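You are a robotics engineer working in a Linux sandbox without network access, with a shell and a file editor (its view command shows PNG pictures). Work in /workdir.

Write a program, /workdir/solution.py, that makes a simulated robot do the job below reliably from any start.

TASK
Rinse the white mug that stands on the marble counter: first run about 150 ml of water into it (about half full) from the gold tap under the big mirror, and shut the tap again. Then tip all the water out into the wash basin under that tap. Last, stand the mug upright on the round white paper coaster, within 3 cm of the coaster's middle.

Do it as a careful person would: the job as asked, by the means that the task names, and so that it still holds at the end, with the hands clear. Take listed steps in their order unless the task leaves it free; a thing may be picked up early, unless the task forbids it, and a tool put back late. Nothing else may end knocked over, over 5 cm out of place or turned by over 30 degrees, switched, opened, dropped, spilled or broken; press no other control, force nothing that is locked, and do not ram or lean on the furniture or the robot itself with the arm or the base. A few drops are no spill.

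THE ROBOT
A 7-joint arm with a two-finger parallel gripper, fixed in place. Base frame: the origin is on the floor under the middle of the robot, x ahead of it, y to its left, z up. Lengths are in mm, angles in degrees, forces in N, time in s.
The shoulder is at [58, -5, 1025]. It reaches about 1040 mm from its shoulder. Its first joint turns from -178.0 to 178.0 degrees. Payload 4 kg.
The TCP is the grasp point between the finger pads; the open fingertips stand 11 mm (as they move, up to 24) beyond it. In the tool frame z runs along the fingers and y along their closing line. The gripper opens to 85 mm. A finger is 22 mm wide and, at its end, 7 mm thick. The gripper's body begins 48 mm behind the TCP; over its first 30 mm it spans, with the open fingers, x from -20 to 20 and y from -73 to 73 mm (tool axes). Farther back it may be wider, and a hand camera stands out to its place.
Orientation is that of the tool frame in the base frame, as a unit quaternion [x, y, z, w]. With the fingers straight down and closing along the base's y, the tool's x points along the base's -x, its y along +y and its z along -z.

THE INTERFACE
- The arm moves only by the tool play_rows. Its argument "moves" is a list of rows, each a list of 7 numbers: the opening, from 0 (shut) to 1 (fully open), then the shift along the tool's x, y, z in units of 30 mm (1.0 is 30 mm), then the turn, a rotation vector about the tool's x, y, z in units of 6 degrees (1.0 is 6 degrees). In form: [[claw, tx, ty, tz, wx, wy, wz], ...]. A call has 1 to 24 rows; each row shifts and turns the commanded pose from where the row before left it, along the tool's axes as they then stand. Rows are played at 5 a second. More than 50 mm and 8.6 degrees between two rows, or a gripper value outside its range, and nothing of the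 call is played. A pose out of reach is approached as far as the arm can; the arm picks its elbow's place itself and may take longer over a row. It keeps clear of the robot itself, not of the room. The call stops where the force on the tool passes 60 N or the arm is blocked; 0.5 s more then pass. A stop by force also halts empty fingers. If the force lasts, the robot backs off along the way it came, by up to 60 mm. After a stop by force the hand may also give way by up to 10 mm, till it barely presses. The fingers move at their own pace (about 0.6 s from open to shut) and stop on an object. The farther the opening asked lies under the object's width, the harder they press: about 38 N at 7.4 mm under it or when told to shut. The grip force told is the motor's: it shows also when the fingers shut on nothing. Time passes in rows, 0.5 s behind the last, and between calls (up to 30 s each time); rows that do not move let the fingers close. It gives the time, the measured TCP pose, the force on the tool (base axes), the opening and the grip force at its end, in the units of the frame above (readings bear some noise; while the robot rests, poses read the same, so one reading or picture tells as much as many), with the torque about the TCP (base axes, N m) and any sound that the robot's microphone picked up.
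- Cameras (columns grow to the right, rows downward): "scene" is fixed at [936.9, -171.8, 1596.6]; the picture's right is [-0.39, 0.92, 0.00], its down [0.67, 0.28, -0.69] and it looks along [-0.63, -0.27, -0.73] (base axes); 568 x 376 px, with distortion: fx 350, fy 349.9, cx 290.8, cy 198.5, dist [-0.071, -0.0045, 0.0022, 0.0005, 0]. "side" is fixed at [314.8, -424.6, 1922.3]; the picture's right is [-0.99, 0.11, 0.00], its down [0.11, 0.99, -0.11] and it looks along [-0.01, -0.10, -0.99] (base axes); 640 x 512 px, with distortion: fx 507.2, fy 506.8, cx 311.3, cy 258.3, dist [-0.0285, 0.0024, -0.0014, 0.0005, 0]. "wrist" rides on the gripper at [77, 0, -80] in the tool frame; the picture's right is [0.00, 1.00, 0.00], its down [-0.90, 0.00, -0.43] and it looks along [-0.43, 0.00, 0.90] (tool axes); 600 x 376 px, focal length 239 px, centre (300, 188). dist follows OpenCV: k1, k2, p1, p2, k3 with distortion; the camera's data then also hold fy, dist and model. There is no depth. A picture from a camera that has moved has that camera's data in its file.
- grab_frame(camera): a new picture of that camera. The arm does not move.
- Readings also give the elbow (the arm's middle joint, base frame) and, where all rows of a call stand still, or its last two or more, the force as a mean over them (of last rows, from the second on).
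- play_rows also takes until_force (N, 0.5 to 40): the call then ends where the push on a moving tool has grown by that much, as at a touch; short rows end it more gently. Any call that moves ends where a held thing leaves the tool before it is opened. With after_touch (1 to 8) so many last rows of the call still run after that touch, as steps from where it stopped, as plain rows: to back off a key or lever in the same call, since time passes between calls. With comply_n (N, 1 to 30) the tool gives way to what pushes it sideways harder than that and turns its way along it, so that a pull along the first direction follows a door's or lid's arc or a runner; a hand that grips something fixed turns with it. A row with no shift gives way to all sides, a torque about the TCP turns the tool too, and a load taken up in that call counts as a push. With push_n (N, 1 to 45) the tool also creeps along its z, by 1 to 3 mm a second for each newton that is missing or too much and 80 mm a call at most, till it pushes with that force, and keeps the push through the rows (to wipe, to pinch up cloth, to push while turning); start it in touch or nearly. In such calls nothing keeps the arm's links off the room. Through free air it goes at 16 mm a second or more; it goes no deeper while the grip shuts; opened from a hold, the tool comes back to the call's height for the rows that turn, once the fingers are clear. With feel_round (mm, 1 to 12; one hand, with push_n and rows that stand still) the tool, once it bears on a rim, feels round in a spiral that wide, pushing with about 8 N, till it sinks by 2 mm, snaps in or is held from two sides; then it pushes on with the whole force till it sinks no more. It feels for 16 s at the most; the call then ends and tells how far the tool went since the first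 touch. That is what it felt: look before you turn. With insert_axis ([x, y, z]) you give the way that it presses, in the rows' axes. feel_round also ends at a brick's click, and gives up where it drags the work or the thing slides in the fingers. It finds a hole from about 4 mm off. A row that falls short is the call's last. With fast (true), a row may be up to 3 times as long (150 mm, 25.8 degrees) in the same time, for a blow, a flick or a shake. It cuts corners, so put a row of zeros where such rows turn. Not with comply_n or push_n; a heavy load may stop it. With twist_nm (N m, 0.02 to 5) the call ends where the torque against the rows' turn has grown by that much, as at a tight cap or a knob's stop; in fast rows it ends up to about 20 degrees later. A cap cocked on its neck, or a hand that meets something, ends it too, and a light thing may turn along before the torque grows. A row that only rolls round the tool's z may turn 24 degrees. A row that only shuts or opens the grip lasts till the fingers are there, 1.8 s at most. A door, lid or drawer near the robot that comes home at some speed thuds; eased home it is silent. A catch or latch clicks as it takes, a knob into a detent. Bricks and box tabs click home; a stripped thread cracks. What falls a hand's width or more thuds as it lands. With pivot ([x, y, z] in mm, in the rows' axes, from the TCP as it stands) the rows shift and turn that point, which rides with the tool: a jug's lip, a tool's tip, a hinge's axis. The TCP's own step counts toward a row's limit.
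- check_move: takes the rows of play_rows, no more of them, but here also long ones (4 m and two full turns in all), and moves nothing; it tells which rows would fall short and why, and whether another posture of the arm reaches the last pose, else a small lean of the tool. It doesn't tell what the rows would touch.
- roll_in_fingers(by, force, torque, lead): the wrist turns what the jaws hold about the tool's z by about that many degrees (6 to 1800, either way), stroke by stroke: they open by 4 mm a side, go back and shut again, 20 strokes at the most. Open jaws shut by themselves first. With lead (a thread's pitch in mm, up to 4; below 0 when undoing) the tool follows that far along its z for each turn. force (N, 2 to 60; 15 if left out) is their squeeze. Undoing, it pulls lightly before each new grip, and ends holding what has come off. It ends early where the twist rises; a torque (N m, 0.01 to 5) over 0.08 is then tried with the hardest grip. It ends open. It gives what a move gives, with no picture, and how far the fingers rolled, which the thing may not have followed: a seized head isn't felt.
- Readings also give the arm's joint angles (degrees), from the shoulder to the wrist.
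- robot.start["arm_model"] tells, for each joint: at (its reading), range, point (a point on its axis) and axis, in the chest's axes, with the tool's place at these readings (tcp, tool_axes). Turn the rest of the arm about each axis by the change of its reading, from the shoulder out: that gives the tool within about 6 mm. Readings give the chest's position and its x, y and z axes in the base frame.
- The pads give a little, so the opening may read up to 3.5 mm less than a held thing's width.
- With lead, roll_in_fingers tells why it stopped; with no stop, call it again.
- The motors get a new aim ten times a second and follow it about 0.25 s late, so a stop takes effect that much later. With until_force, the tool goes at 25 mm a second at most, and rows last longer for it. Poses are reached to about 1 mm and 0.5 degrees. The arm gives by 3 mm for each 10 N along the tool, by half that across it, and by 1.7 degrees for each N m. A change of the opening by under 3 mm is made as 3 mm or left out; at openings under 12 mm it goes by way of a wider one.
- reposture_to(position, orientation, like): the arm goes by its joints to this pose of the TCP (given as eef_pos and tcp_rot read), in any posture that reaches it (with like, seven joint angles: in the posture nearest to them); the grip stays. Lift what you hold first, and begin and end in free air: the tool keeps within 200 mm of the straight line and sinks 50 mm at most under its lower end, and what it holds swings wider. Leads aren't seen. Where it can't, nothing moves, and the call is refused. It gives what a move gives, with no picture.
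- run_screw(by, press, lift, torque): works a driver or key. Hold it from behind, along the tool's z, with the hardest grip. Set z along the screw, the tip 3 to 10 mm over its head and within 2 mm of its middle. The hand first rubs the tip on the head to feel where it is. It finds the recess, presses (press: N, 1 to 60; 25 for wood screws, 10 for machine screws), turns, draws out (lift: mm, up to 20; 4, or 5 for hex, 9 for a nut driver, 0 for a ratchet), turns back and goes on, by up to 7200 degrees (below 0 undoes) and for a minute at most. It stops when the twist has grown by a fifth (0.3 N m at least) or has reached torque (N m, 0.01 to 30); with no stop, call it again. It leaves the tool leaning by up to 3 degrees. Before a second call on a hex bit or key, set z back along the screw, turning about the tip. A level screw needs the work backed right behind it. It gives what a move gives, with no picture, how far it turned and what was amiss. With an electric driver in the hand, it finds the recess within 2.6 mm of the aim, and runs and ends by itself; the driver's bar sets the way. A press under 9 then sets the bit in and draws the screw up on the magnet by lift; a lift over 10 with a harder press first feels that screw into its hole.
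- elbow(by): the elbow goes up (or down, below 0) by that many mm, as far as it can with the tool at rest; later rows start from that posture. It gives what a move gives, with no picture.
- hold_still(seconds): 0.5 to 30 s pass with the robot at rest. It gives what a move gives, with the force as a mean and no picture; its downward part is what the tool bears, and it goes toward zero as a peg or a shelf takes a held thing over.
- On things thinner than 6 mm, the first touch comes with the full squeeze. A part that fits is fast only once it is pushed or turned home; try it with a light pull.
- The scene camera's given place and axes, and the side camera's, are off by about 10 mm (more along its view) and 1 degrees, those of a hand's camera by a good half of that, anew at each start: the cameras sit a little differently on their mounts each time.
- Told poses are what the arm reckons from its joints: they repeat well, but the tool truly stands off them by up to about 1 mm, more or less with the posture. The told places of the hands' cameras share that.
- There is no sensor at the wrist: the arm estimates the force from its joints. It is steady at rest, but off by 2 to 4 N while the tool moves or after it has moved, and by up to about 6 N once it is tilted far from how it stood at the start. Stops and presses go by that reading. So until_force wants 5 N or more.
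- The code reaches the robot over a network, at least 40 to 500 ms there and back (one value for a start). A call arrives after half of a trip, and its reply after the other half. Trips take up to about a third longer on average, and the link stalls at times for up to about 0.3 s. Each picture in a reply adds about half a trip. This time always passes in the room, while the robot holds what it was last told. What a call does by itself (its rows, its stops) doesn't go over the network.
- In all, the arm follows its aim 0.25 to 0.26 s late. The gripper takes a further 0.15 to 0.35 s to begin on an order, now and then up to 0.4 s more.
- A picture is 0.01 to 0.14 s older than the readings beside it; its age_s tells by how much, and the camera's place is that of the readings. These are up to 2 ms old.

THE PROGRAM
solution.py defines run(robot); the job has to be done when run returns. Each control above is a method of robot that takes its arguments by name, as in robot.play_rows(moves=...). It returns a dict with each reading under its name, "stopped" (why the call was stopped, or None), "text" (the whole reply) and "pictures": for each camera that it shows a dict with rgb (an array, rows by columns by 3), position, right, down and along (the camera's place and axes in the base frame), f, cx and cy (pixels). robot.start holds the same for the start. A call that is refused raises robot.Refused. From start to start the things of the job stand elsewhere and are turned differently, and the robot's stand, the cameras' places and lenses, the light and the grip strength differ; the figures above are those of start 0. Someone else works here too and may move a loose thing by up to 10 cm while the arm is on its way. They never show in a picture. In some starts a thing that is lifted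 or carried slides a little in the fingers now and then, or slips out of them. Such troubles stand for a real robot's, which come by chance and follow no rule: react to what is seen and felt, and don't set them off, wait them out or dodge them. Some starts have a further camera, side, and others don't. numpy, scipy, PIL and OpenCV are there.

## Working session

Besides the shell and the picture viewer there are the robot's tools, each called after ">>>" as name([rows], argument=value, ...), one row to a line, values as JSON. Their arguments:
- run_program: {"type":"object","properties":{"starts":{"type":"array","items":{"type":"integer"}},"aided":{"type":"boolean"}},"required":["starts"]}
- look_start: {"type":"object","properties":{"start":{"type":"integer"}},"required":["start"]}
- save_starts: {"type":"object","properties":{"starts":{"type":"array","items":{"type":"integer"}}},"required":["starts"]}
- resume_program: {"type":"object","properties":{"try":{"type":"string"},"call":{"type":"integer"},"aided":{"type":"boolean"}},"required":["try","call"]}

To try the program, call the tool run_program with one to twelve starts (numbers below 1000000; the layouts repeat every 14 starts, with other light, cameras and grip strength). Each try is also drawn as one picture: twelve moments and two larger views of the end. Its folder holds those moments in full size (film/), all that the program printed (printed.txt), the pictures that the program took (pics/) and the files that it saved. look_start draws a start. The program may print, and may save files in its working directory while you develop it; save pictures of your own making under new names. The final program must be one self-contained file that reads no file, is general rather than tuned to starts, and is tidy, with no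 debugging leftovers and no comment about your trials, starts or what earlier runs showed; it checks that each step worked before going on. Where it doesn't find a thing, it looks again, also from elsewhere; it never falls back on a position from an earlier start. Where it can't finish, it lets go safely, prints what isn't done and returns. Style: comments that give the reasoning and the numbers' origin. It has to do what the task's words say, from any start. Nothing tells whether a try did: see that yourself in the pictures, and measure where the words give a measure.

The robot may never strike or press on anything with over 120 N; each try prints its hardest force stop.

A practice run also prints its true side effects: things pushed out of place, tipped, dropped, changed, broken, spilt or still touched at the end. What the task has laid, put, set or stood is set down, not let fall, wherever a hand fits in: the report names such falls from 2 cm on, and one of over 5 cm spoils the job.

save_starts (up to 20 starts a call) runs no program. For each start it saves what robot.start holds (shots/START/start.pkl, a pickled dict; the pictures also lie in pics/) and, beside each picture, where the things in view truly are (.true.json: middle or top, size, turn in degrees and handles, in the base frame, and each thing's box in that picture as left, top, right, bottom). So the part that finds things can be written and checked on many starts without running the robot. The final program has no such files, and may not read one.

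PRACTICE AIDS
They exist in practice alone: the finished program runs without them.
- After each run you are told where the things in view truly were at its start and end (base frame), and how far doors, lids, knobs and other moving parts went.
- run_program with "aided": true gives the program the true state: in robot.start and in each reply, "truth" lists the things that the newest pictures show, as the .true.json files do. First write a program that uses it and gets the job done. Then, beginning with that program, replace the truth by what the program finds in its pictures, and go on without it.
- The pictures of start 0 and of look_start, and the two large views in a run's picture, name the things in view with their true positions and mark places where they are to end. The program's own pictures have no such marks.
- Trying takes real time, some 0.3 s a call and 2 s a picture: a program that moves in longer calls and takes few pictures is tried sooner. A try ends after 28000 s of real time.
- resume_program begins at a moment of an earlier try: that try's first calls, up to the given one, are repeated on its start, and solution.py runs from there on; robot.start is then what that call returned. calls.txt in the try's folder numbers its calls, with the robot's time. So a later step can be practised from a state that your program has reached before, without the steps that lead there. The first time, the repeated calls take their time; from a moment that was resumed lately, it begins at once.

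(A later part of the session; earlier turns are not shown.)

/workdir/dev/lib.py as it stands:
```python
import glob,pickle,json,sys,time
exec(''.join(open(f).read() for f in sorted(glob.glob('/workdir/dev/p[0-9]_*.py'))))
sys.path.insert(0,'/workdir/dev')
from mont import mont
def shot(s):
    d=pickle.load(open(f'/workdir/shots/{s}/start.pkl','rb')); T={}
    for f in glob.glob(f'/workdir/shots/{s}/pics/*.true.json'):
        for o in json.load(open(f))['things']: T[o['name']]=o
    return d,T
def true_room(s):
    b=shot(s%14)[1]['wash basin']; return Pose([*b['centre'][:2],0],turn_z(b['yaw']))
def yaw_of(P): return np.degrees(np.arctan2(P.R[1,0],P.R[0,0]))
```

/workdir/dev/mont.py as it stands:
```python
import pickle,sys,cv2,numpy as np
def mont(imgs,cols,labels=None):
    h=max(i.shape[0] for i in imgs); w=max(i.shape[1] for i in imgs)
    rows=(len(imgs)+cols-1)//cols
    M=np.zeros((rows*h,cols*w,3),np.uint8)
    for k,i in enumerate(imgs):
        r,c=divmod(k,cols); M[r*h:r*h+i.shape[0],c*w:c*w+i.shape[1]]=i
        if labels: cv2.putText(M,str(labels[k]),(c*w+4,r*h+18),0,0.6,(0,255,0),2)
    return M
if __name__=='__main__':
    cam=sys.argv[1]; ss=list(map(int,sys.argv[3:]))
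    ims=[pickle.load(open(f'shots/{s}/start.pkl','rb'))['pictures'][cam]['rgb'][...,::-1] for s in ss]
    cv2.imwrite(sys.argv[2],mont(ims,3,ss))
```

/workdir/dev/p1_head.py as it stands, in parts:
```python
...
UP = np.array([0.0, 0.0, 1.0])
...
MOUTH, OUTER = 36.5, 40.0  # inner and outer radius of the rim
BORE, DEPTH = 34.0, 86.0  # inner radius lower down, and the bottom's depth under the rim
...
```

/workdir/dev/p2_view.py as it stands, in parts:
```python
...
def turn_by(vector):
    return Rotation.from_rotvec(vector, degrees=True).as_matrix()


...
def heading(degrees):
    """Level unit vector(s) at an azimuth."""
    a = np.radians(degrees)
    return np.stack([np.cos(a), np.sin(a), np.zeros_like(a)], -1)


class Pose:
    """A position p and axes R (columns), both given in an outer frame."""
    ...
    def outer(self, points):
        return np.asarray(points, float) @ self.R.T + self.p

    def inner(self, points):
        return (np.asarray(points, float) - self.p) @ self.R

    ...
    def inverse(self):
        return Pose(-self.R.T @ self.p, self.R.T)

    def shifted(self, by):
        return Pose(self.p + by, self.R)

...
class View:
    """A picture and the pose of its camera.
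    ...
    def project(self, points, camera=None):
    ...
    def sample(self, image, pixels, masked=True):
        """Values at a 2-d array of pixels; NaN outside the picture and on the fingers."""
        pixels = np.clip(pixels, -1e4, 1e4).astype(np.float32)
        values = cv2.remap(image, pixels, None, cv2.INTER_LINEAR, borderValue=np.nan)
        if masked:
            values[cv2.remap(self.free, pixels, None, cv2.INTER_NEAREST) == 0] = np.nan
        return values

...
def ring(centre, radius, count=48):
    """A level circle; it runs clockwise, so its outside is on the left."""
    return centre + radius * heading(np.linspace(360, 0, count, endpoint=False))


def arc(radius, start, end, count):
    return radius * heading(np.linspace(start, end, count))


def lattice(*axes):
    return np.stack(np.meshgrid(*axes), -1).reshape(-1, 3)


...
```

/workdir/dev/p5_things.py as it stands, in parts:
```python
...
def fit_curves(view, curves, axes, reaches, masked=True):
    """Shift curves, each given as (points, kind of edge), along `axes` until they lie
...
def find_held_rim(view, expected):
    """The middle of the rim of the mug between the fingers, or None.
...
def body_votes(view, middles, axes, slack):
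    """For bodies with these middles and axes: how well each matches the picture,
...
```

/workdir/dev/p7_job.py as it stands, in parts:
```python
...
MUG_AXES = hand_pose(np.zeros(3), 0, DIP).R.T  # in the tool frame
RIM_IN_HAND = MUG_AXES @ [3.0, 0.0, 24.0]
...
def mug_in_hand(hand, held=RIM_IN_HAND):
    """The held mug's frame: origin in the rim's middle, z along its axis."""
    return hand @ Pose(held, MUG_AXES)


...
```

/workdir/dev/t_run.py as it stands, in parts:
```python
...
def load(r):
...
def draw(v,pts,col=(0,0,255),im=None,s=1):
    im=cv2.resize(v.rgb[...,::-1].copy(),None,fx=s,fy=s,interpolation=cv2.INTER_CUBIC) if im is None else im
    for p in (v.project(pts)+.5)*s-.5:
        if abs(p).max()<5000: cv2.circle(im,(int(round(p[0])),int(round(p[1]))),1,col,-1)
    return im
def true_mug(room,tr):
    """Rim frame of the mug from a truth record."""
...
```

>>> run_program(starts=[0,3,5,8,9,12], aided=true)

```text
start 0: the program ran to its end; ended at 639 s after 320 calls; force stops 0; side effects: none; picture: runs/025_start0/film.png
truly, at the start (base frame, mm): mug middle [517.0, -416.0, 867.0], turned 180.0 degrees; wash basin middle [171.0, -624.0, 601.0], turned 180.0 degrees; right coaster top [676.0, -440.0, 820.0], turned 164.0 degrees
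truly, at the end (base frame, mm): mug middle [233.0, -507.0, 727.0], turned 158.0 degrees; wash basin middle [171.0, -624.0, 601.0], turned 180.0 degrees; right coaster top [676.0, -440.0, 820.0], turned 164.0 degrees
truly, parts that move: bamboo box drawer slides from 0 (shut) to 150 (open) mm: 0 at the start, 0 to 0 on the way, 0 at the end; basin tap knob turns from 0 (shut) to 90 (open) degrees: 0 at the start, 0 to 18.8 on the way, 0 at the end; wash basin stopper turns from 0 (shut) to 90 (open) degrees: 90 at the start, 90 to 90 on the way, 90 at the end; top supply drawer slides from 0 (shut) to 360 (open) mm: 0 at the start, 0 to 0 on the way, 0 at the end; left cleaning cupboard door turns from 0 (shut) to 100 (open) degrees: 0 at the start, 0 to 0 on the way, 0 at the end; right cleaning cupboard door turns from 0 (shut) to 100 (open) degrees: 0 at the start, 0 to 0 on the way, 0 at the end
turn_knob True knob 19.7
Trying again, as the mug was moved.
Trying again, as the mug slipped out of the fingers.
turn_knob False knob 1.8
Trying again, as the mug slipped out of the fingers.
turn_knob True knob 19.3
catch_water 146.771 knob 19.3
turn_knob False knob 1.5
water 140
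t 638.8

start 3: the program ran to its end; ended at 350 s after 196 calls; force stops 0; side effects: none; picture: runs/025_start3/film.png
truly, at the start (base frame, mm): mug middle [643.0, -325.0, 867.0], turned 180.0 degrees; wash basin middle [271.0, -574.0, 601.0], turned 180.0 degrees; right coaster top [752.0, -493.0, 820.0], turned -22.0 degrees; hair slide middle [-298.0, -370.0, 840.0], turned 83.0 degrees
truly, at the end (base frame, mm): mug middle [310.0, -459.0, 727.0], turned 179.0 degrees; wash basin middle [271.0, -574.0, 601.0], turned 180.0 degrees; right coaster top [752.0, -493.0, 820.0], turned -22.0 degrees
truly, parts that move: basin tap knob turns from 0 (shut) to 90 (open) degrees: 0 at the start, 0 to 18.2 on the way, 0 at the end; bamboo box drawer slides from 0 (shut) to 150 (open) mm: 0 at the start, 0 to 0 on the way, 0 at the end; wash basin stopper turns from 0 (shut) to 90 (open) degrees: 90 at the start, 90 to 90 on the way, 90 at the end; top supply drawer slides from 0 (shut) to 360 (open) mm: 0 at the start, 0 to 0 on the way, 0 at the end; left cleaning cupboard door turns from 0 (shut) to 100 (open) degrees: 0 at the start, 0 to 0 on the way, 0 at the end; top narrow drawer slides from 0 (shut) to 360 (open) mm: 0 at the start, 0 to 0 on the way, 0 at the end; right cleaning cupboard door turns from 0 (shut) to 100 (open) degrees: 0 at the start, 0 to 0 on the way, 0 at the end
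turn_knob True knob 19.3
catch_water 151.963 knob 19.3
turn_knob False knob 1.4
water 150
t 349.8

start 5: the program ran to its end; ended at 338 s after 192 calls; force stops 0; side effects: mug was let fall 3 cm into its place; picture: runs/025_start5/film.png
truly, at the start (base frame, mm): mug middle [624.0, -493.0, 867.0], turned 180.0 degrees; wash basin middle [221.0, -674.0, 601.0], turned -180.0 degrees; right coaster top [647.0, -593.0, 820.0], turned -163.0 degrees
truly, at the end (base frame, mm): mug middle [289.0, -506.0, 727.0], turned -180.0 degrees; wash basin middle [221.0, -674.0, 601.0], turned -180.0 degrees; right coaster top [647.0, -593.0, 820.0], turned -163.0 degrees
truly, parts that move: basin tap knob turns from 0 (shut) to 90 (open) degrees: 0 at the start, 0 to 18.7 on the way, -0 at the end; bamboo box drawer slides from 0 (shut) to 150 (open) mm: 0 at the start, 0 to 0 on the way, 0 at the end; wash basin stopper turns from 0 (shut) to 90 (open) degrees: 90 at the start, 90 to 90 on the way, 90 at the end
turn_knob True knob 19.4
catch_water 150.106 knob 19.4
turn_knob False knob 1.5
water 148
FAILED the mug slipped out of the fingers
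t 337.6

start 8: the program ran to its end; ended at 368 s after 190 calls; force stops 0; side effects: none; picture: runs/025_start8/film.png
truly, at the start (base frame, mm): mug middle [531.0, 231.0, 867.0], turned -90.0 degrees; wash basin middle [574.0, -79.0, 601.0], turned -90.0 degrees; right coaster top [442.0, 464.0, 820.0], turned 22.0 degrees; basin tap knob middle [748.0, -190.0, 879.0], turned to 0.0 degrees (shut 0.0, open 90.0)
truly, at the end (base frame, mm): mug middle [456.0, -41.0, 727.0], turned -84.0 degrees; wash basin middle [574.0, -79.0, 601.0], turned -90.0 degrees; right coaster top [442.0, 464.0, 820.0], turned 22.0 degrees
truly, parts that move: basin tap knob turns from 0 (shut) to 90 (open) degrees: 0 at the start, 0 to 18.5 on the way, 0.1 at the end; bamboo box drawer slides from 0 (shut) to 150 (open) mm: 0 at the start, 0 to 0 on the way, 0 at the end; wash basin stopper turns from 0 (shut) to 90 (open) degrees: 90 at the start, 90 to 90 on the way, 90 at the end; top supply drawer slides from 0 (shut) to 360 (open) mm: 0 at the start, 0 to 0 on the way, 0 at the end; left cleaning cupboard door turns from 0 (shut) to 100 (open) degrees: 0 at the start, 0 to 0 on the way, 0 at the end; right cleaning cupboard door turns from 0 (shut) to 100 (open) degrees: 0 at the start, 0 to 0 on the way, 0 at the end
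turn_knob True knob 19.5
catch_water 148.922 knob 19.5
turn_knob False knob 1.3
water 145
t 367.9

start 9: the program ran to its end; ended at 198 s after 99 calls; force stops 0; side effects: mug was let fall 4 cm into its place; picture: runs/025_start9/film.png
truly, at the start (base frame, mm): mug middle [672.0, -608.0, 867.0], turned 180.0 degrees; wash basin middle [271.0, -674.0, 601.0], turned 180.0 degrees; right coaster top [658.0, -501.0, 820.0], turned -45.0 degrees; paper coaster middle [658.0, -501.0, 820.0], turned -65.0 degrees
truly, at the end (base frame, mm): mug middle [317.0, -571.0, 727.0], turned -173.0 degrees; wash basin middle [271.0, -674.0, 601.0], turned 180.0 degrees; right coaster top [658.0, -501.0, 820.0], turned -45.0 degrees; paper coaster middle [658.0, -501.0, 820.0], turned -65.0 degrees
truly, parts that move: bamboo box drawer slides from 0 (shut) to 150 (open) mm: 0 at the start, 0 to 0 on the way, 0 at the end; basin tap knob turns from 0 (shut) to 90 (open) degrees: 0 at the start, 0 to 18.9 on the way, 0 at the end; wash basin stopper turns from 0 (shut) to 90 (open) degrees: 90 at the start, 90 to 90 on the way, 90 at the end
turn_knob True knob 19.4
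catch_water 151.452 knob 19.4
turn_knob False knob 1.3
water 148
FAILED the mug slipped out of the fingers
t 198.1

start 12: the program ran to its end; ended at 152 s after 79 calls; force stops 0; side effects: none; picture: runs/025_start12/film.png
truly, at the start (base frame, mm): mug middle [413.0, 435.0, 867.0], turned -90.0 degrees; wash basin middle [624.0, 71.0, 601.0], turned -90.0 degrees; right coaster top [597.0, 583.0, 820.0], turned 21.0 degrees
truly, at the end (base frame, mm): mug middle [507.0, 112.0, 727.0], turned -80.0 degrees; wash basin middle [624.0, 71.0, 601.0], turned -90.0 degrees; right coaster top [597.0, 583.0, 820.0], turned 21.0 degrees
truly, parts that move: basin tap knob turns from 0 (shut) to 90 (open) degrees: 0 at the start, 0 to 18.5 on the way, 0.1 at the end; bamboo box drawer slides from 0 (shut) to 150 (open) mm: 0 at the start, 0 to 0 on the way, 0 at the end; wash basin stopper turns from 0 (shut) to 90 (open) degrees: 90 at the start, 90 to 90 on the way, 90 at the end
turn_knob True knob 19.1
catch_water 149.018 knob 19.1
turn_knob False knob 1.6
water 154
FAILED the mug slipped out of the fingers
t 152.1
```

```bash
cd /workdir/dev && cat > mk_held.py <<'E'
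from t_run import *
import os
held=[];stand=[]
for d in sorted(glob.glob('/workdir/runs/0[12][0-9]_*')):
    r=os.path.basename(d)
    if r[:3]<'016' or not os.path.exists(d+'/log.pkl'): continue
    room,V=load(r); tr=open(d+'/trace.txt').read()
    for i,v in enumerate(V):
        if v.cam!='wrist' or 'mug' not in v.truth: continue
        m=true_mug(room,v.truth['mug']); loc=v.tool.inverse()@m
        pic=pickle.load(open(d+'/log.pkl','rb'))[i]['pic'] if False else None
        rec=dict(run=r,i=i,rgb=v.rgb,cam=(v.camera.p,v.camera.R),tool=(v.tool.p,v.tool.R),f=v.focal,c=v.centre,m=(m.p,m.R),tilt=v.tilt)
        if np.linalg.norm(loc.p-RIM_IN_HAND)<48 and abs(loc.p[1])<8 and (loc.R[:,2]@MUG_AXES[:,2])>0.3 and f'find_mug #{i} ' not in tr: held.append(rec)
        elif f'find_mug #{i} [' in tr:
            s=tr.split(f'find_mug #{i} [')[1].split(']')[0]; rec['rim']=np.array(s.split(),float); stand.append(rec)
pickle.dump(held,open('held.pkl','wb')); pickle.dump(stand,open('stand.pkl','wb')); print(len(held),len(stand))
E
cat > ds.py <<'E'
from lib import *
def view_of(r):
    R=r['cam'][1]; v=View(dict(rgb=r['rgb'],position=r['cam'][0],right=R[:,0],down=R[:,1],along=R[:,2],f=r['f'][0],cx=r['c'][0],cy=r['c'][1]),Pose(*r['tool'])); v.rgb=r['rgb']; return v
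def true_held(r):
    """(forward, side, up) of the rim from nominal, pitch about closing line, side tilt"""
    loc=Pose(*r['tool']).inverse()@Pose(*r['m']); z=MUG_AXES.T@loc.R[:,2]
    return MUG_AXES.T@(loc.p-RIM_IN_HAND),np.degrees(np.arctan2(z[0],z[2])),np.degrees(np.arcsin(z[1]))
E
python3 mk_held.py && python3 - <<'E'
from ds import *
H=pickle.load(open('held.pkl','rb')); ims=[];labs=[]
T=[(true_held(r),r) for r in H]
print(np.histogram([t[1] for t,r in T],[-60,-35,-25,-15,-8,-4,4,8,15,40])[0], 'side max',max(abs(t[2]) for t,r in T))
for (d,p,s),r in T:
    if (abs(p)>4 or np.linalg.norm(d)>8) and r['run'][:3]!='025': print(r['run'],r['i'],d.round(),round(p),round(s),end=' | ')
sel=[x for x in T if x[1]['run'] in('025_start3','025_start8','025_start0') and abs(x[0][1])>5]
sel=sel[::2][:15]
for (d,p,s),r in sel: ims.append(r['rgb'][90:,130:470,::-1]); labs.append('%s %d p%.0f %s'%(r['run'][9:],r['i'],p,d.round()[[0,2]]))
cv2.imwrite('../view/a.png',mont(ims,5,labs))
E
```

```text
586 682
[ 11   4   7  17  17 515   2  11   2] side max 7.207914812811787
016_start0 10 [-1. -1. -9.] 0 -1 | 016_start12 11 [  8.  -1. -37.] -1 -2 | 016_start12 12 [  8.   1. -37.] -2 0 | 016_start12 17 [  2.   1. -31.] 0 0 | 016_start12 18 [  2.   1. -30.] 0 0 | 016_start12 31 [  3.   1. -33.] 0 0 | 016_start12 32 [  3.   1. -33.] 0 0 | 019_start14 29 [ -0.   1. -12.] -3 0 | 019_start14 30 [ -1.  -0. -12.] -3 0 | 019_start14 31 [ -1.   1. -12.] -3 0 | 019_start15 18 [ -0.   1. -13.] -5 2 | 019_start15 19 [ -1.   1. -16.] -6 1 | 019_start15 20 [ -1.   1. -16.] -6 1 | 019_start15 21 [ -1.   0. -15.] -6 -1 | 019_start16 10 [-0.  1. -6.] 5 0 | 019_start17 19 [-2. -1. -9.] -3 0 | 019_start17 20 [-2. -0. -9.] -3 0 | 019_start17 21 [-2. -0. -9.] -3 0 | 019_start18 9 [ 10.   2. -35.] -1 0 | 019_start18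 10 [ 10.   2. -34.] -1 0 | 019_start18 24 [ 0.  2. -8.] -13 1 | 019_start18 25 [  2.   1. -13.] -13 1 | 019_start18 26 [  2.   1. -12.] -13 1 | 019_start18 27 [  3.   3. -18.] -12 3 | 019_start22 10 [  0.   2. -12.] 0 1 | 020_start27 19 [ -2.   0. -11.] -2 0 | 020_start27 20 [ -2.   1. -10.] -2 0 | 020_start27 21 [ -2.   1. -10.] -2 0 | 020_start29 9 [ -1.   2. -14.] -4 1 | 020_start29 10 [ -2.   2. -18.] -6 1 | 020_start29 16 [ 1.  2. -9.] 0 0 | 020_start29 26 [-0.  2. -0.] -5 2 | 020_start29 27 [-1.  2. -0.] -5 1 | 020_start33 9 [-1.  0. -8.] 0 -1 | 020_start33 10 [ -2.   2. -15.] -3 1 | 020_start33 18 [-1.  0. -1.] -5 2 | 020_start33 19 [-2. -1. -7.] -4 0 | 020_start33 20 [-2. -1. -7.] -4 0 | 020_start33 21 [ -2.   0. -10.] -5 1 | 021_start39 17 [  3.  -0. -27.] -2 1 | 021_start39 18 [  3.   0. -27.] -2 0 | 021_start39 25 [ -3.   1. -10.] -6 1 | 021_start39 26 [ -4.   1. -11.] -6 1 | 021_start39 27 [ -3.   1. -10.] -6 1 | 021_start41 19 [  5.   1. -35.] 0 0 | 021_start41 20 [  5.   1. -35.] 0 0 | 024_start109 48 [-12.   1.  -8.] -41 2 | 024_start109 49 [-11.  -2.  -8.] -41 -1 | 024_start109 50 [-11.  -2.  -8.] -41 -1 | 024_start109 51 [-11.  -2.  -8.] -41 -1 | 024_start109 69 [-6. -4. -2.] -41 -4 | 
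```

View /workdir/view/a.png

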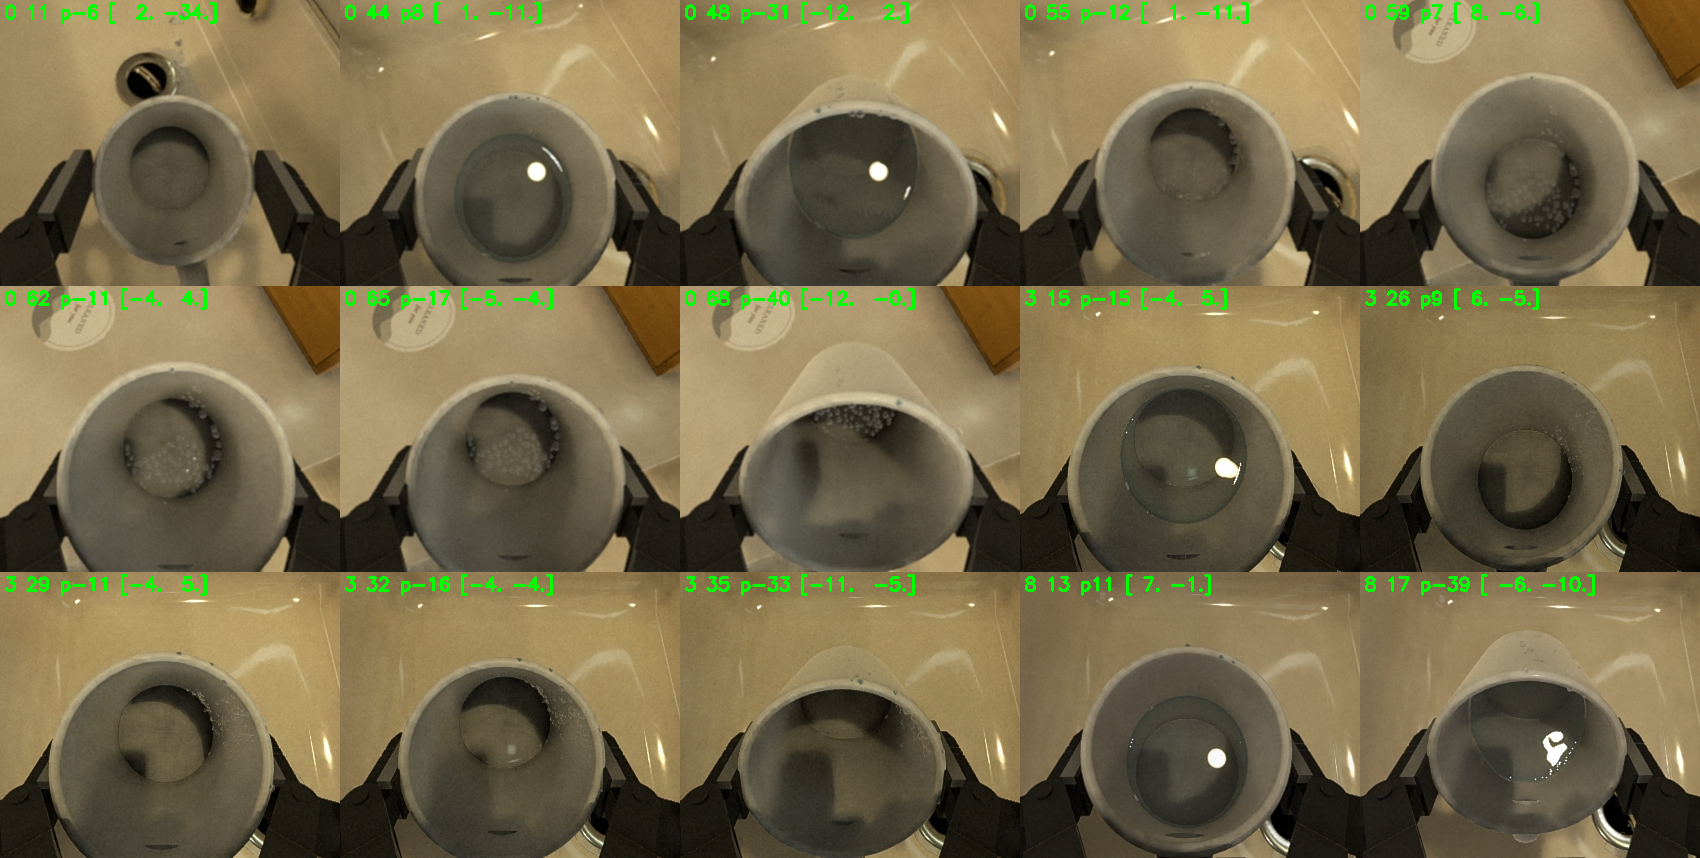

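```bash
cd /workdir/dev && python3 - <<'E'
from ds import *
H=pickle.load(open('held.pkl','rb'))
rs=np.arange(28,38,1.0); dsx=np.arange(78,94,2.0); acc=np.zeros((len(dsx),len(rs))); n=0
for r in H[::5]:
    d,p,s=true_held(r)
    if abs(p)>3: continue
    v=view_of(r); fr=mug_in_hand(v.tool); rim=find_held_rim(v,fr)
    if rim is None: continue
    fr=Pose(rim,fr.R); sl=np.hypot(*np.gradient(v.light))
    for i,D in enumerate(dsx):
        for j,R in enumerate(rs):
            c=lattice(np.arange(-4,4.1,1),np.arange(-4,4.1,1),[-D])
            acc[i,j]+=np.nanmax(np.minimum(v.sample(sl,v.project(fr.outer(ring(np.zeros(3),R)+c[:,None])),False)/0.05,1).mean(1))
    n+=1
print(n,rs); 
for D,a in zip(dsx,acc/n): print(D,a.round(2))
E
```

```text
102 [28. 29. 30. 31. 32. 33. 34. 35. 36. 37.]
78.0 [0.69 0.72 0.76 0.81 0.85 0.86 0.85 0.74 0.67 0.66]
80.0 [0.68 0.71 0.75 0.79 0.84 0.86 0.86 0.8  0.69 0.66]
82.0 [0.67 0.7  0.73 0.77 0.83 0.86 0.86 0.84 0.72 0.67]
84.0 [0.66 0.69 0.72 0.76 0.8  0.85 0.86 0.85 0.78 0.68]
86.0 [0.65 0.68 0.71 0.75 0.78 0.84 0.86 0.86 0.83 0.71]
88.0 [0.63 0.67 0.7  0.73 0.77 0.82 0.86 0.87 0.85 0.76]
90.0 [0.62 0.66 0.69 0.72 0.76 0.8  0.85 0.87 0.86 0.81]
92.0 [0.61 0.65 0.68 0.71 0.74 0.78 0.84 0.86 0.86 0.84]
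```

```bash
cd /workdir/dev && cat > x_held.py <<'E'
def held_votes(view, rims, axes):
    """How well mugs with these rims and axes match a view into the mouth: (rim, bottom).

    The near part of the rim is in the hand's shadow. The rest is lighter than the
    inside, and at the sides also greyer or lighter than what is behind it.
    """
    def pixels(points):
        return view.project(rims[:, None] + points @ axes.transpose(0, 2, 1))

    inside, rim, outside = (pixels(arc(r, 120, -120, 31)) for r in (MOUTH - 2, MOUTH + 1.5, MOUTH + 5))

    def rim_over(image, other):
        return view.sample(image, rim, False) - view.sample(image, other, False)

    lighter = rim_over(view.light, inside) / 0.15
    apart = np.maximum(rim_over(view.light, outside) / 0.15, -rim_over(view.warmth, outside) / 0.08)
    eye = ((view.camera.p - rims)[:, None] @ axes)
    wall = (eye * arc(1, 120, -120, 31)).sum(2) > OUTER  # there the outer wall shows behind the rim
    rim_votes = np.nan_to_num(np.clip(np.where(wall, lighter, np.minimum(lighter, apart)), -0.5, 1)).mean(1)

    bottom = ring(-DEPTH * UP, BORE, 24)
    through = bottom + (eye - bottom) * DEPTH / (DEPTH + eye[..., 2:])
    seen = np.linalg.norm(through, axis=2) < MOUTH - 4
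    sharp = np.minimum(view.sample(view.slope, pixels(bottom), False) / SL, 1) - 0.5
    return rim_votes, np.nansum(sharp * seen, 1) / 24

SL=0.05; WB=1.0
def find_held(view, expected):
    view.slope = np.hypot(*np.gradient(view.light))
    def frames(x):
        return expected.outer(x[:, :3]), expected.R @ turn_by(np.column_stack([x[:, 3:], 0 * x[:, 0]]))
    def votes_for(x):
        a, b = held_votes(view, *frames(x)); return a + WB * b
    x = np.stack(np.meshgrid(np.arange(-24, 21, 2.0), [-2.5, 0, 2.5], np.arange(-44, 9, 2.5), [0], np.arange(-60, 21, 6.0)), -1).reshape(-1, 5)
    random = np.random.default_rng(0)
    for spread, keep in ((1.0, 100), (0.7, 30), (0.5, 10), (0.3, 4)):
        x = x[np.argsort(-votes_for(x))[:keep]]
        count = 4000 // keep
        x = (x[:, None] + np.outer(np.linspace(0, spread, count), [1.2, 1.5, 1.5, 1.5, 3]) * random.normal(size=(keep, count, 5))).reshape(-1, 5)
    x = x[[np.argmax(votes_for(x))]]
    a, b = held_votes(view, *frames(x))
    frame = Pose(*(y[0] for y in frames(x)))
    curves = [(arc(MOUTH, 70, -70, 40), 'step'),
              (arc(OUTER, 120, 80, 20), 'either'), (arc(OUTER, -80, -120, 20), 'either')]
    shift, share = fit_curves(view, [(frame.outer(points), kind) for points, kind in curves],
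                              np.eye(3), (4, 3), masked=False)
    return frame.shifted(shift), a[0], b[0], share
E
cat > t_held.py <<'E'
from ds import *
exec(open('x_held.py').read())
H=pickle.load(open('held.pkl','rb')); k=int(sys.argv[1])
T=[(true_held(r),r) for r in H]
odd=[x for x in T if abs(x[0][1])>4 or np.linalg.norm(x[0][0])>8]; rest=[x for x in T if not(abs(x[0][1])>4 or np.linalg.norm(x[0][0])>8)][::int(sys.argv[2])]
out=[]; t=time.time()
for (d,p,s),r in (odd+rest)[k::2]:
    v=view_of(r); e=mug_in_hand(v.tool); f,a,b,sh=find_held(v,e); z=e.R.T@f.R[:,2]
    out.append((r['run'],r['i'],p,np.degrees(np.arctan2(z[0],z[2]))-p,np.degrees(np.arcsin(z[1]))-s,*(e.inner(f.p)-d),a,b,sh))
print('t/pic',(time.time()-t)/len(out)); pickle.dump(out,open(f'/tmp/o{k}.pkl','wb'))
E
cat > r_held.sh <<'E'
python3 t_held.py 0 $1 & python3 t_held.py 1 $1; wait
python3 - <<'F'
import pickle,numpy as np
np.set_printoptions(suppress=True,linewidth=150)
O=pickle.load(open('/tmp/o0.pkl','rb'))+pickle.load(open('/tmp/o1.pkl','rb')); A=np.array([o[2:] for o in O])
print(len(A),'cols: pitch dpitch dside df ds du rim bottom share'); print(np.percentile(A,[0,2,10,50,90,98,100],axis=0).round(2))
for o in [o for o in O if abs(o[3])>5 or np.linalg.norm(o[5:8])>6][:20]: print(o[0],o[1],np.round(o[2:],2))
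F
E
sh r_held.sh 4
```

```text
t/pic 0.4126347942011697
t/pic 0.42579721978732515
224 cols: pitch dpitch dside df ds du rim bottom share
[[-44.45  -6.76  -7.36  -3.21  -6.79  -3.23   0.69   0.02   0.38]
 [-40.72  -2.14  -3.87  -2.82  -3.52  -2.29   0.75   0.08   0.56]
 [-14.07  -0.92  -2.04  -2.07  -2.07  -0.72   0.86   0.23   0.75]
 [ -0.08   0.28  -0.53  -1.01  -0.78   0.67   0.99   0.43   0.94]
 [  0.53   1.27   2.04   0.24   1.2    1.36   1.     0.5    0.99]
 [ 12.75   3.46   4.15   1.19   3.02   1.67   1.     0.5    1.  ]
 [ 15.34  13.25   4.94   1.35   4.57   2.08   1.     0.5    1.  ]]
021_start39 18 [-2.11  6.17  1.47  1.15  0.17 -2.68  0.98  0.19  0.94]
024_start109 50 [-40.81  13.25   1.83  -2.34   4.57   2.08   0.71   0.2    0.41]
025_start0 48 [-30.52  -6.76   4.78  -0.69   2.81   1.1    0.84   0.02   0.5 ]
025_start3 17 [-36.98  -0.94  -7.36  -1.25  -6.71  -0.34   0.89   0.13   0.8 ]
021_start39 17 [-2.08  5.63  2.32  1.22  0.63 -2.19  0.98  0.17  0.92]
025_start12 10 [ 8.06  5.09  0.03  1.34 -2.16  0.77  1.    0.18  0.98]
025_start8 35 [-35.64   1.27  -7.28  -0.13  -6.79   0.4    0.88   0.23   0.59]
```

```bash
cd /workdir/dev && cat > v_held.py <<'E'
from ds import *
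from t_run import draw
exec(open('x_held.py').read())
H={(r['run'],r['i']):r for r in pickle.load(open('held.pkl','rb'))}; ims=[];labs=[]
for a in sys.argv[1:]:
    run,i=a.split(':'); r=H[run,int(i)]; v=view_of(r); f=find_held(v,mug_in_hand(v.tool))[0]; m=Pose(*r['m'])
    P=np.vstack([ring(np.zeros(3),MOUTH,40),ring(-DEPTH*UP,BORE,24)])
    im=draw(v,f.outer(P),s=2); im=draw(v,m.outer(P),(0,255,0),im,2); ims.append(im[240:,330:870]); labs.append(a[4:])
cv2.imwrite('../view/a.png',mont(ims,3,labs))
E
python3 v_held.py 024_start109:50 025_start0:48 021_start39:17 025_start12:10 025_start3:17 025_start8:35
```

```text
(no output)
```

View /workdir/view/a.png

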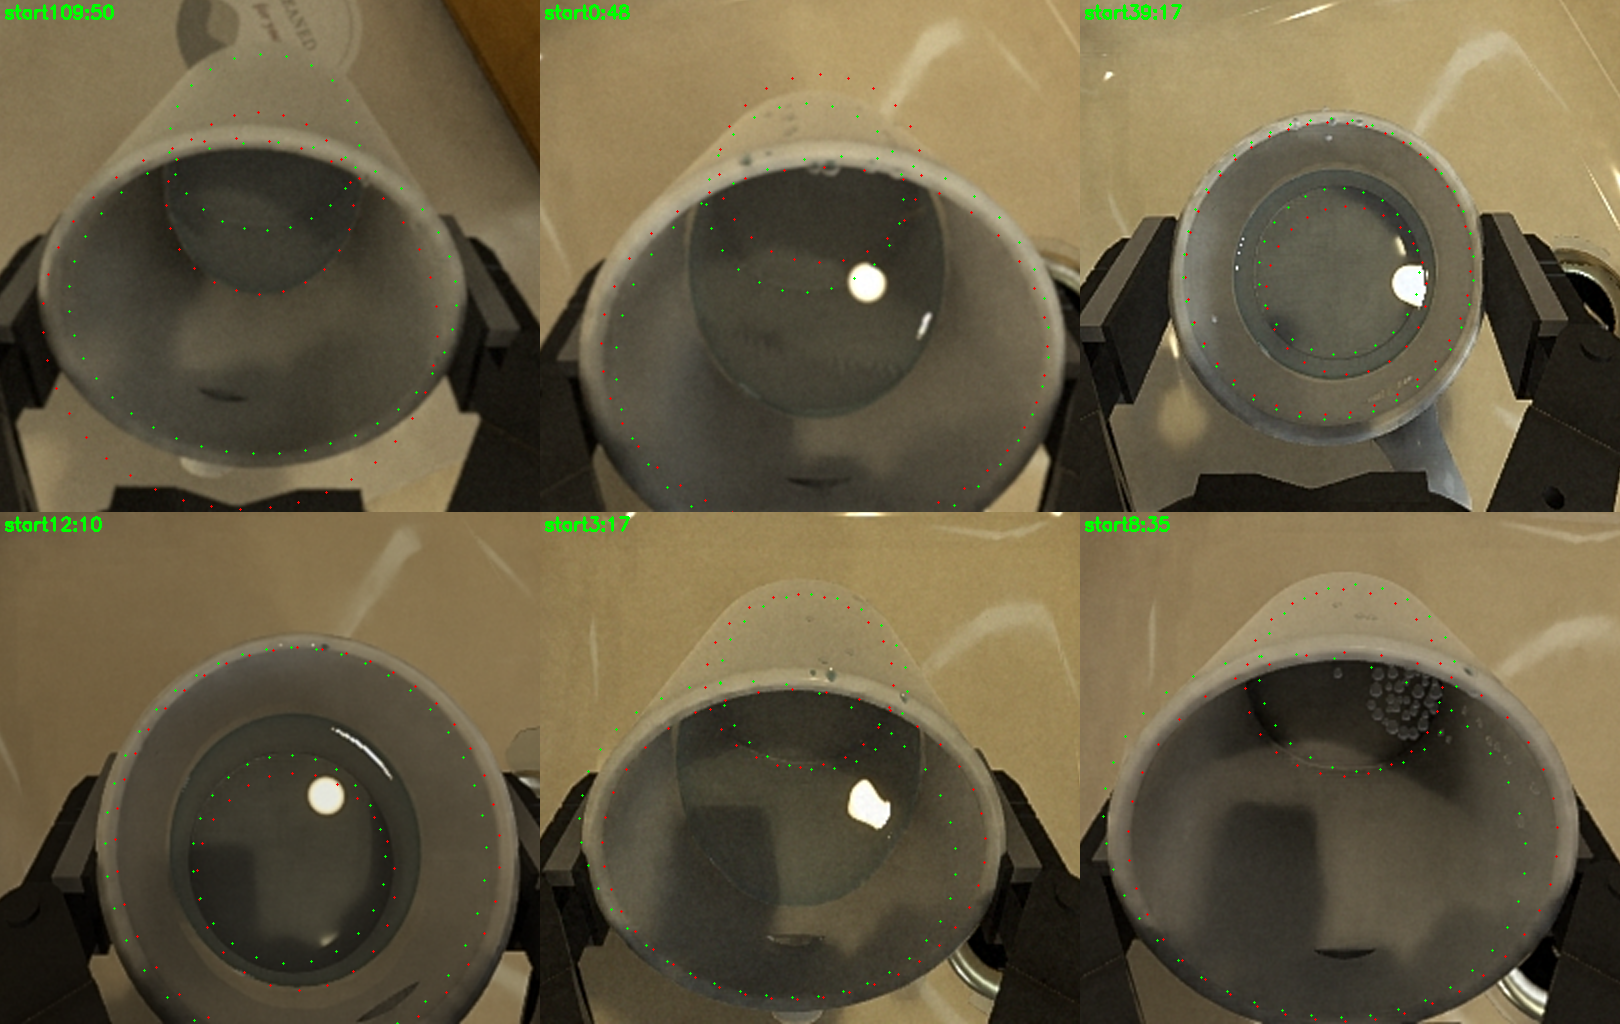

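```bash
cd /workdir/dev && python3 - <<'E'
s=open('x_held.py').read()
s=s.replace("""    sharp = np.minimum(view.sample(view.slope, pixels(bottom), False) / SL, 1) - 0.5
""","""    sharp = np.clip(view.sample(view.slope, pixels(bottom), False) / SL, 0, 1) - 0.5
""")
s=s.replace("view.slope = np.hypot(*np.gradient(view.light))","view.slope = np.hypot(*np.gradient(view.light)) - KW * np.hypot(*np.gradient(view.warmth))")
s=s.replace("SL=0.05; WB=1.0","import os; SL,WB,KW,SPAN=map(float,os.environ.get('P','0.05 1 0 120').split())").replace("120, -120, 31","SPAN, -SPAN, 31")
open('x_held.py','w').write(s)
E
for P in "0.04 0.7 1.5 120" "0.03 0.7 1 150"; do echo $P; P="$P" sh r_held.sh 12 | tail -n +3; done
```

```text
0.04 0.7 1.5 120
144 cols: pitch dpitch dside df ds du rim bottom share
[[-44.45  -8.2   -7.44  -2.94  -6.87  -3.23   0.69  -0.03   0.4 ]
 [-40.81  -2.75  -4.7   -2.82  -4.19  -2.77   0.75  -0.     0.49]
 [-25.3   -1.16  -2.46  -1.98  -2.32  -1.19   0.84   0.13   0.7 ]
 [ -1.89   0.21  -0.52  -0.9   -0.85   0.32   0.97   0.39   0.89]
 [  3.73   1.27   2.63   0.51   1.85   1.24   1.     0.49   0.99]
 [ 14.03   2.28   4.45   1.3    3.     1.6    1.     0.5    1.  ]
 [ 15.34   4.97   4.9    1.54   4.23   1.77   1.     0.5    1.  ]]
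024_start109 50 [-40.81  -8.2    2.97   1.03   2.81   1.26   0.83   0.03   0.56]
025_start0 48 [-30.52  -6.71   4.9   -0.58   2.75   0.81   0.84   0.01   0.49]
025_start8 35 [-35.64   0.51  -7.44  -0.52  -6.87   0.15   0.88   0.22   0.64]
0.03 0.7 1 150
144 cols: pitch dpitch dside df ds du rim bottom share
[[-44.45  -4.2   -7.82  -3.14  -7.02  -3.17   0.57   0.01   0.4 ]
 [-40.81  -2.16  -4.74  -2.53  -4.1   -2.85   0.58   0.09   0.58]
 [-25.3   -1.12  -2.22  -2.02  -2.32  -1.3    0.67   0.22   0.7 ]
 [ -1.89   0.47  -0.35  -0.94  -0.76   0.22   0.8    0.46   0.89]
 [  3.73   1.92   2.49   0.49   1.85   1.25   0.92   0.5    0.98]
 [ 14.03   5.4    4.74   1.22   3.52   1.56   0.98   0.5    0.99]
 [ 15.34  12.69   5.34   1.56   4.54   1.83   0.99   0.5    1.  ]]
025_start0 48 [-30.52  12.69   3.49  -2.39   2.58   1.02   0.71   0.01   0.51]
024_start109 51 [-40.81   7.44   2.4    0.5    3.27  -0.37   0.67   0.15   0.4 ]
025_start12 10 [ 8.06  5.71  0.17  1.56 -2.13  0.74  0.83  0.22  0.99]
025_start5 23 [-0.69  5.35  1.68  1.27 -0.7  -2.48  0.75  0.36  0.79]
025_start8 35 [-35.64  -0.2   -7.82  -0.69  -7.02   0.12   0.73   0.22   0.66]
```

```bash
cd /workdir/dev && cat > t_up.py <<'E'
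from ds import *
S=pickle.load(open('stand.pkl','rb')); out=[]
def lean_lead(view,rim):
    # upright against leaning, with the rim in about the same place
    shifts=lattice([-2,0,2],[-2,0,2],[0]); 
    up=np.tile(UP,(len(shifts),1)); a,sa=body_votes(view,rim+shifts-47.5*up,up,2.5)
    ax=np.array([np.cos(np.radians(t))*UP+np.sin(np.radians(t))*heading(z) for z in range(0,360,15) for t in (25,41)])
    A=np.repeat(ax,len(shifts),0); Sx=np.tile(shifts,(len(ax),1)); b,sb=body_votes(view,rim+Sx-47.5*A,A,2.5)
    return (a/np.maximum(sa,.6)).max(),(b/np.maximum(sb,.6)).max()
def bottom(view,rim):
    view.slope=np.hypot(*np.gradient(view.light))
    pts=ring(-DEPTH*UP,BORE,36); eye=view.camera.p-rim
    seen=np.linalg.norm((pts+(eye-pts)*DEPTH/(DEPTH+eye[2]))[:,:2],axis=1)<MOUTH-4
    c=lattice(np.arange(-6,7,1.5),np.arange(-6,7,1.5),[0])
    if seen.sum()<4: return np.nan
    return np.nanmax(np.minimum(view.sample(view.slope,view.project(rim+c[:,None]+pts[seen]))/0.04,1).mean(1))
for r in S:
    v=view_of(r); out.append((r['tilt'],np.linalg.norm(v.camera.p-r['rim']),r['rim'][2],*lean_lead(v,r['rim']),bottom(v,r['rim'])))
A=np.array(out); np.set_printoptions(suppress=True,linewidth=150)
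for name,m in (('upright',A[:,0]<5),('leaning',A[:,0]>=5)):
  for g,mm in (('basin',A[:,2]<820),('counter',A[:,2]>820)):
    B=A[m&mm]
    if len(B): print(name,g,len(B)); print(np.nanpercentile(np.c_[B[:,3],B[:,4]-B[:,3],B[:,5]],[0,1,5,50,95,99,100],axis=0).round(2).T)
E
python3 t_up.py
```

```text
upright basin 345
[[ 1.06  1.14  1.17  1.25  1.3   1.32  1.35]
 [-0.31 -0.25 -0.17 -0.02  0.07  0.16  0.18]
 [ 0.63  0.67  0.74  0.93  1.    1.    1.  ]]
upright counter 315
[[ 0.    0.    0.    1.15  1.25  1.29  1.55]
 [-0.76 -0.66 -0.6  -0.09  0.02  0.08  0.12]
 [ 0.79  0.83  0.87  0.95  1.    1.    1.  ]]
leaning basin 22
[[ 0.98  0.99  1.01  1.1   1.14  1.14  1.14]
 [-0.05 -0.05 -0.05  0.02  0.21  0.28  0.3 ]
 [ 0.68  0.69  0.73  0.78  0.82  0.84  0.84]]
```

```bash
cd /workdir && awk '($1>=175 && $1<=196)||($1>=218&&$1<=248)' runs/024_start109/trace.txt | grep -v "^[0-9.]* [>!]" | sed -E 's/ +/ /g; s/\. / /g' | cut -c1-175; grep -n "self.held\|find_held_rim\|mug_in_hand" dev/p7_job.py
```

```text
181.0 repos 0 [ -55.1 -200.1 1100.3] az92 F [-0.8, -0.9, 0.0] w 85.1 0.0 q [-61, 19, 1, 74, 2, 83, -28] 
182.8 play_ 1 [ -55.3 -200 1100.1] az92 F [-0.79, -0.85, 0.04] w 0.0 20.2 q [-61, 19, 1, 73, 2, 83, -28] 
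185.5 play_ 9 [-102.8 -180.5 820.5] az92 F [-0.92, -1.47, 0.06] w 0.0 20.0 q [-56, 40, 2, 95, 2, 41, -33] 
188.3 play_ 6 [-102.7 -180.5 781.4] az91 F [-0.7, -1.1, 2.8] w 0.0 20.6 q [-56, 44, 3, 96, 1, 36, -33] stopped in row 5: the force on the tool changed by as much as was asked;
191.7 play_ 7 [ -80.3 -127 778.7] az93 F [-0.4, -0.4, 1.2] w 0.0 20.4 q [-62, 47, 2, 88, 1, 40, -27] 
193.9 play_ 7 [-103.9 -192.3 950.3] az89 F [-1.0, -1.02, 1.58] w 0.0 20.2 q [-54, 28, 4, 88, 1, 60, -33] 
195.7 play_ 1 [-104.1 -192.5 950.3] az88 F [-0.43, -0.62, 0.78] w 84.8 0.0 q [-54, 28, 4, 88, 1, 60, -33] 
232.8 repos 0 [ -55.1 -199.8 1099.6] az-91 F [-1.3, -1.0, 0.6] w 84.8 0.2 q [-69, 38, -2, 46, -7, 114, 155] 
234.6 play_ 1 [ -55.1 -199.8 1099.7] az-91 F [-1.25, -1.17, 0.57] w 0.0 18.8 q [-69, 38, -2, 46, -7, 114, 155] 
237.2 play_ 9 [-118.8 -210.1 820.4] az-91 F [-0.82, -2.33, 0.33] w 0.0 18.3 q [-63, 52, -3, 73, -8, 74, 154] 
240.4 play_ 6 [-118.5 -210.9 760 ] az-91 F [-0.9, -1.9, 0.5] w 0.0 18.3 q [-64, 57, -3, 74, -8, 67, 155] 
243.4 play_ 7 [ -99 -164.9 758 ] az-91 F [-0.9, -0.9, 3.4] w 0.0 19.3 q [-66, 60, -1, 65, -8, 73, 159] 
245.7 play_ 7 [-118.6 -165.9 942.5] az-91 F [-0.63, -1.77, 1.59] w 0.0 19.2 q [-65, 50, -3, 52, -7, 96, 153] 
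247.6 play_ 1 [-118.7 -166 942.2] az-91 F [0.07, -2.2, 0.8] w 85.1 0.0 q [-65, 50, -3, 52, -7, 96, 153] 
65:def mug_in_hand(hand, held=RIM_IN_HAND):
137:        self.held = None     # the rim in the tool frame, while the mug is in the hand
211:            if self.rim is not None or self.held is not None:
234:        if self.held is not None or self.rim[2] > COUNTER:
257:        rim = find_held_rim(view, mug_in_hand(view.tool, self.held))
259:            self.held = view.tool.inner(rim)
303:        if self.held is not None:
330:        rim = find_held_rim(arm.look(), mug_in_hand(arm.pose))
332:        self.held, self.handle = arm.pose.inner(self.rim), wrap(self.handle - azimuth)
359:            self.rim = self.held = self.water = None
364:        return hand_for(rim, azimuth, dip, self.held)
380:        self.rim, seen = np.array([*self.arm.pose.outer(self.held)[:2], rim[2]]), view.tool.outer(self.held)
381:        self.held, self.handle = None, self.handle + azimuth
388:        here = self.arm.pose.outer(self.held)
404:        if self.held is not None:
416:            firm = np.linalg.norm(self.held - RIM_IN_HAND) < 11 and self.arm.width > MUG_WIDTH - 3.5
586:            self.water = find_water(view, view.tool.outer(self.held))
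650:            self.water = find_water(view, view.tool.outer(self.held))
676:            view = without_mug(view, mug_in_hand(view.tool, self.held).turned(self.handle))
```

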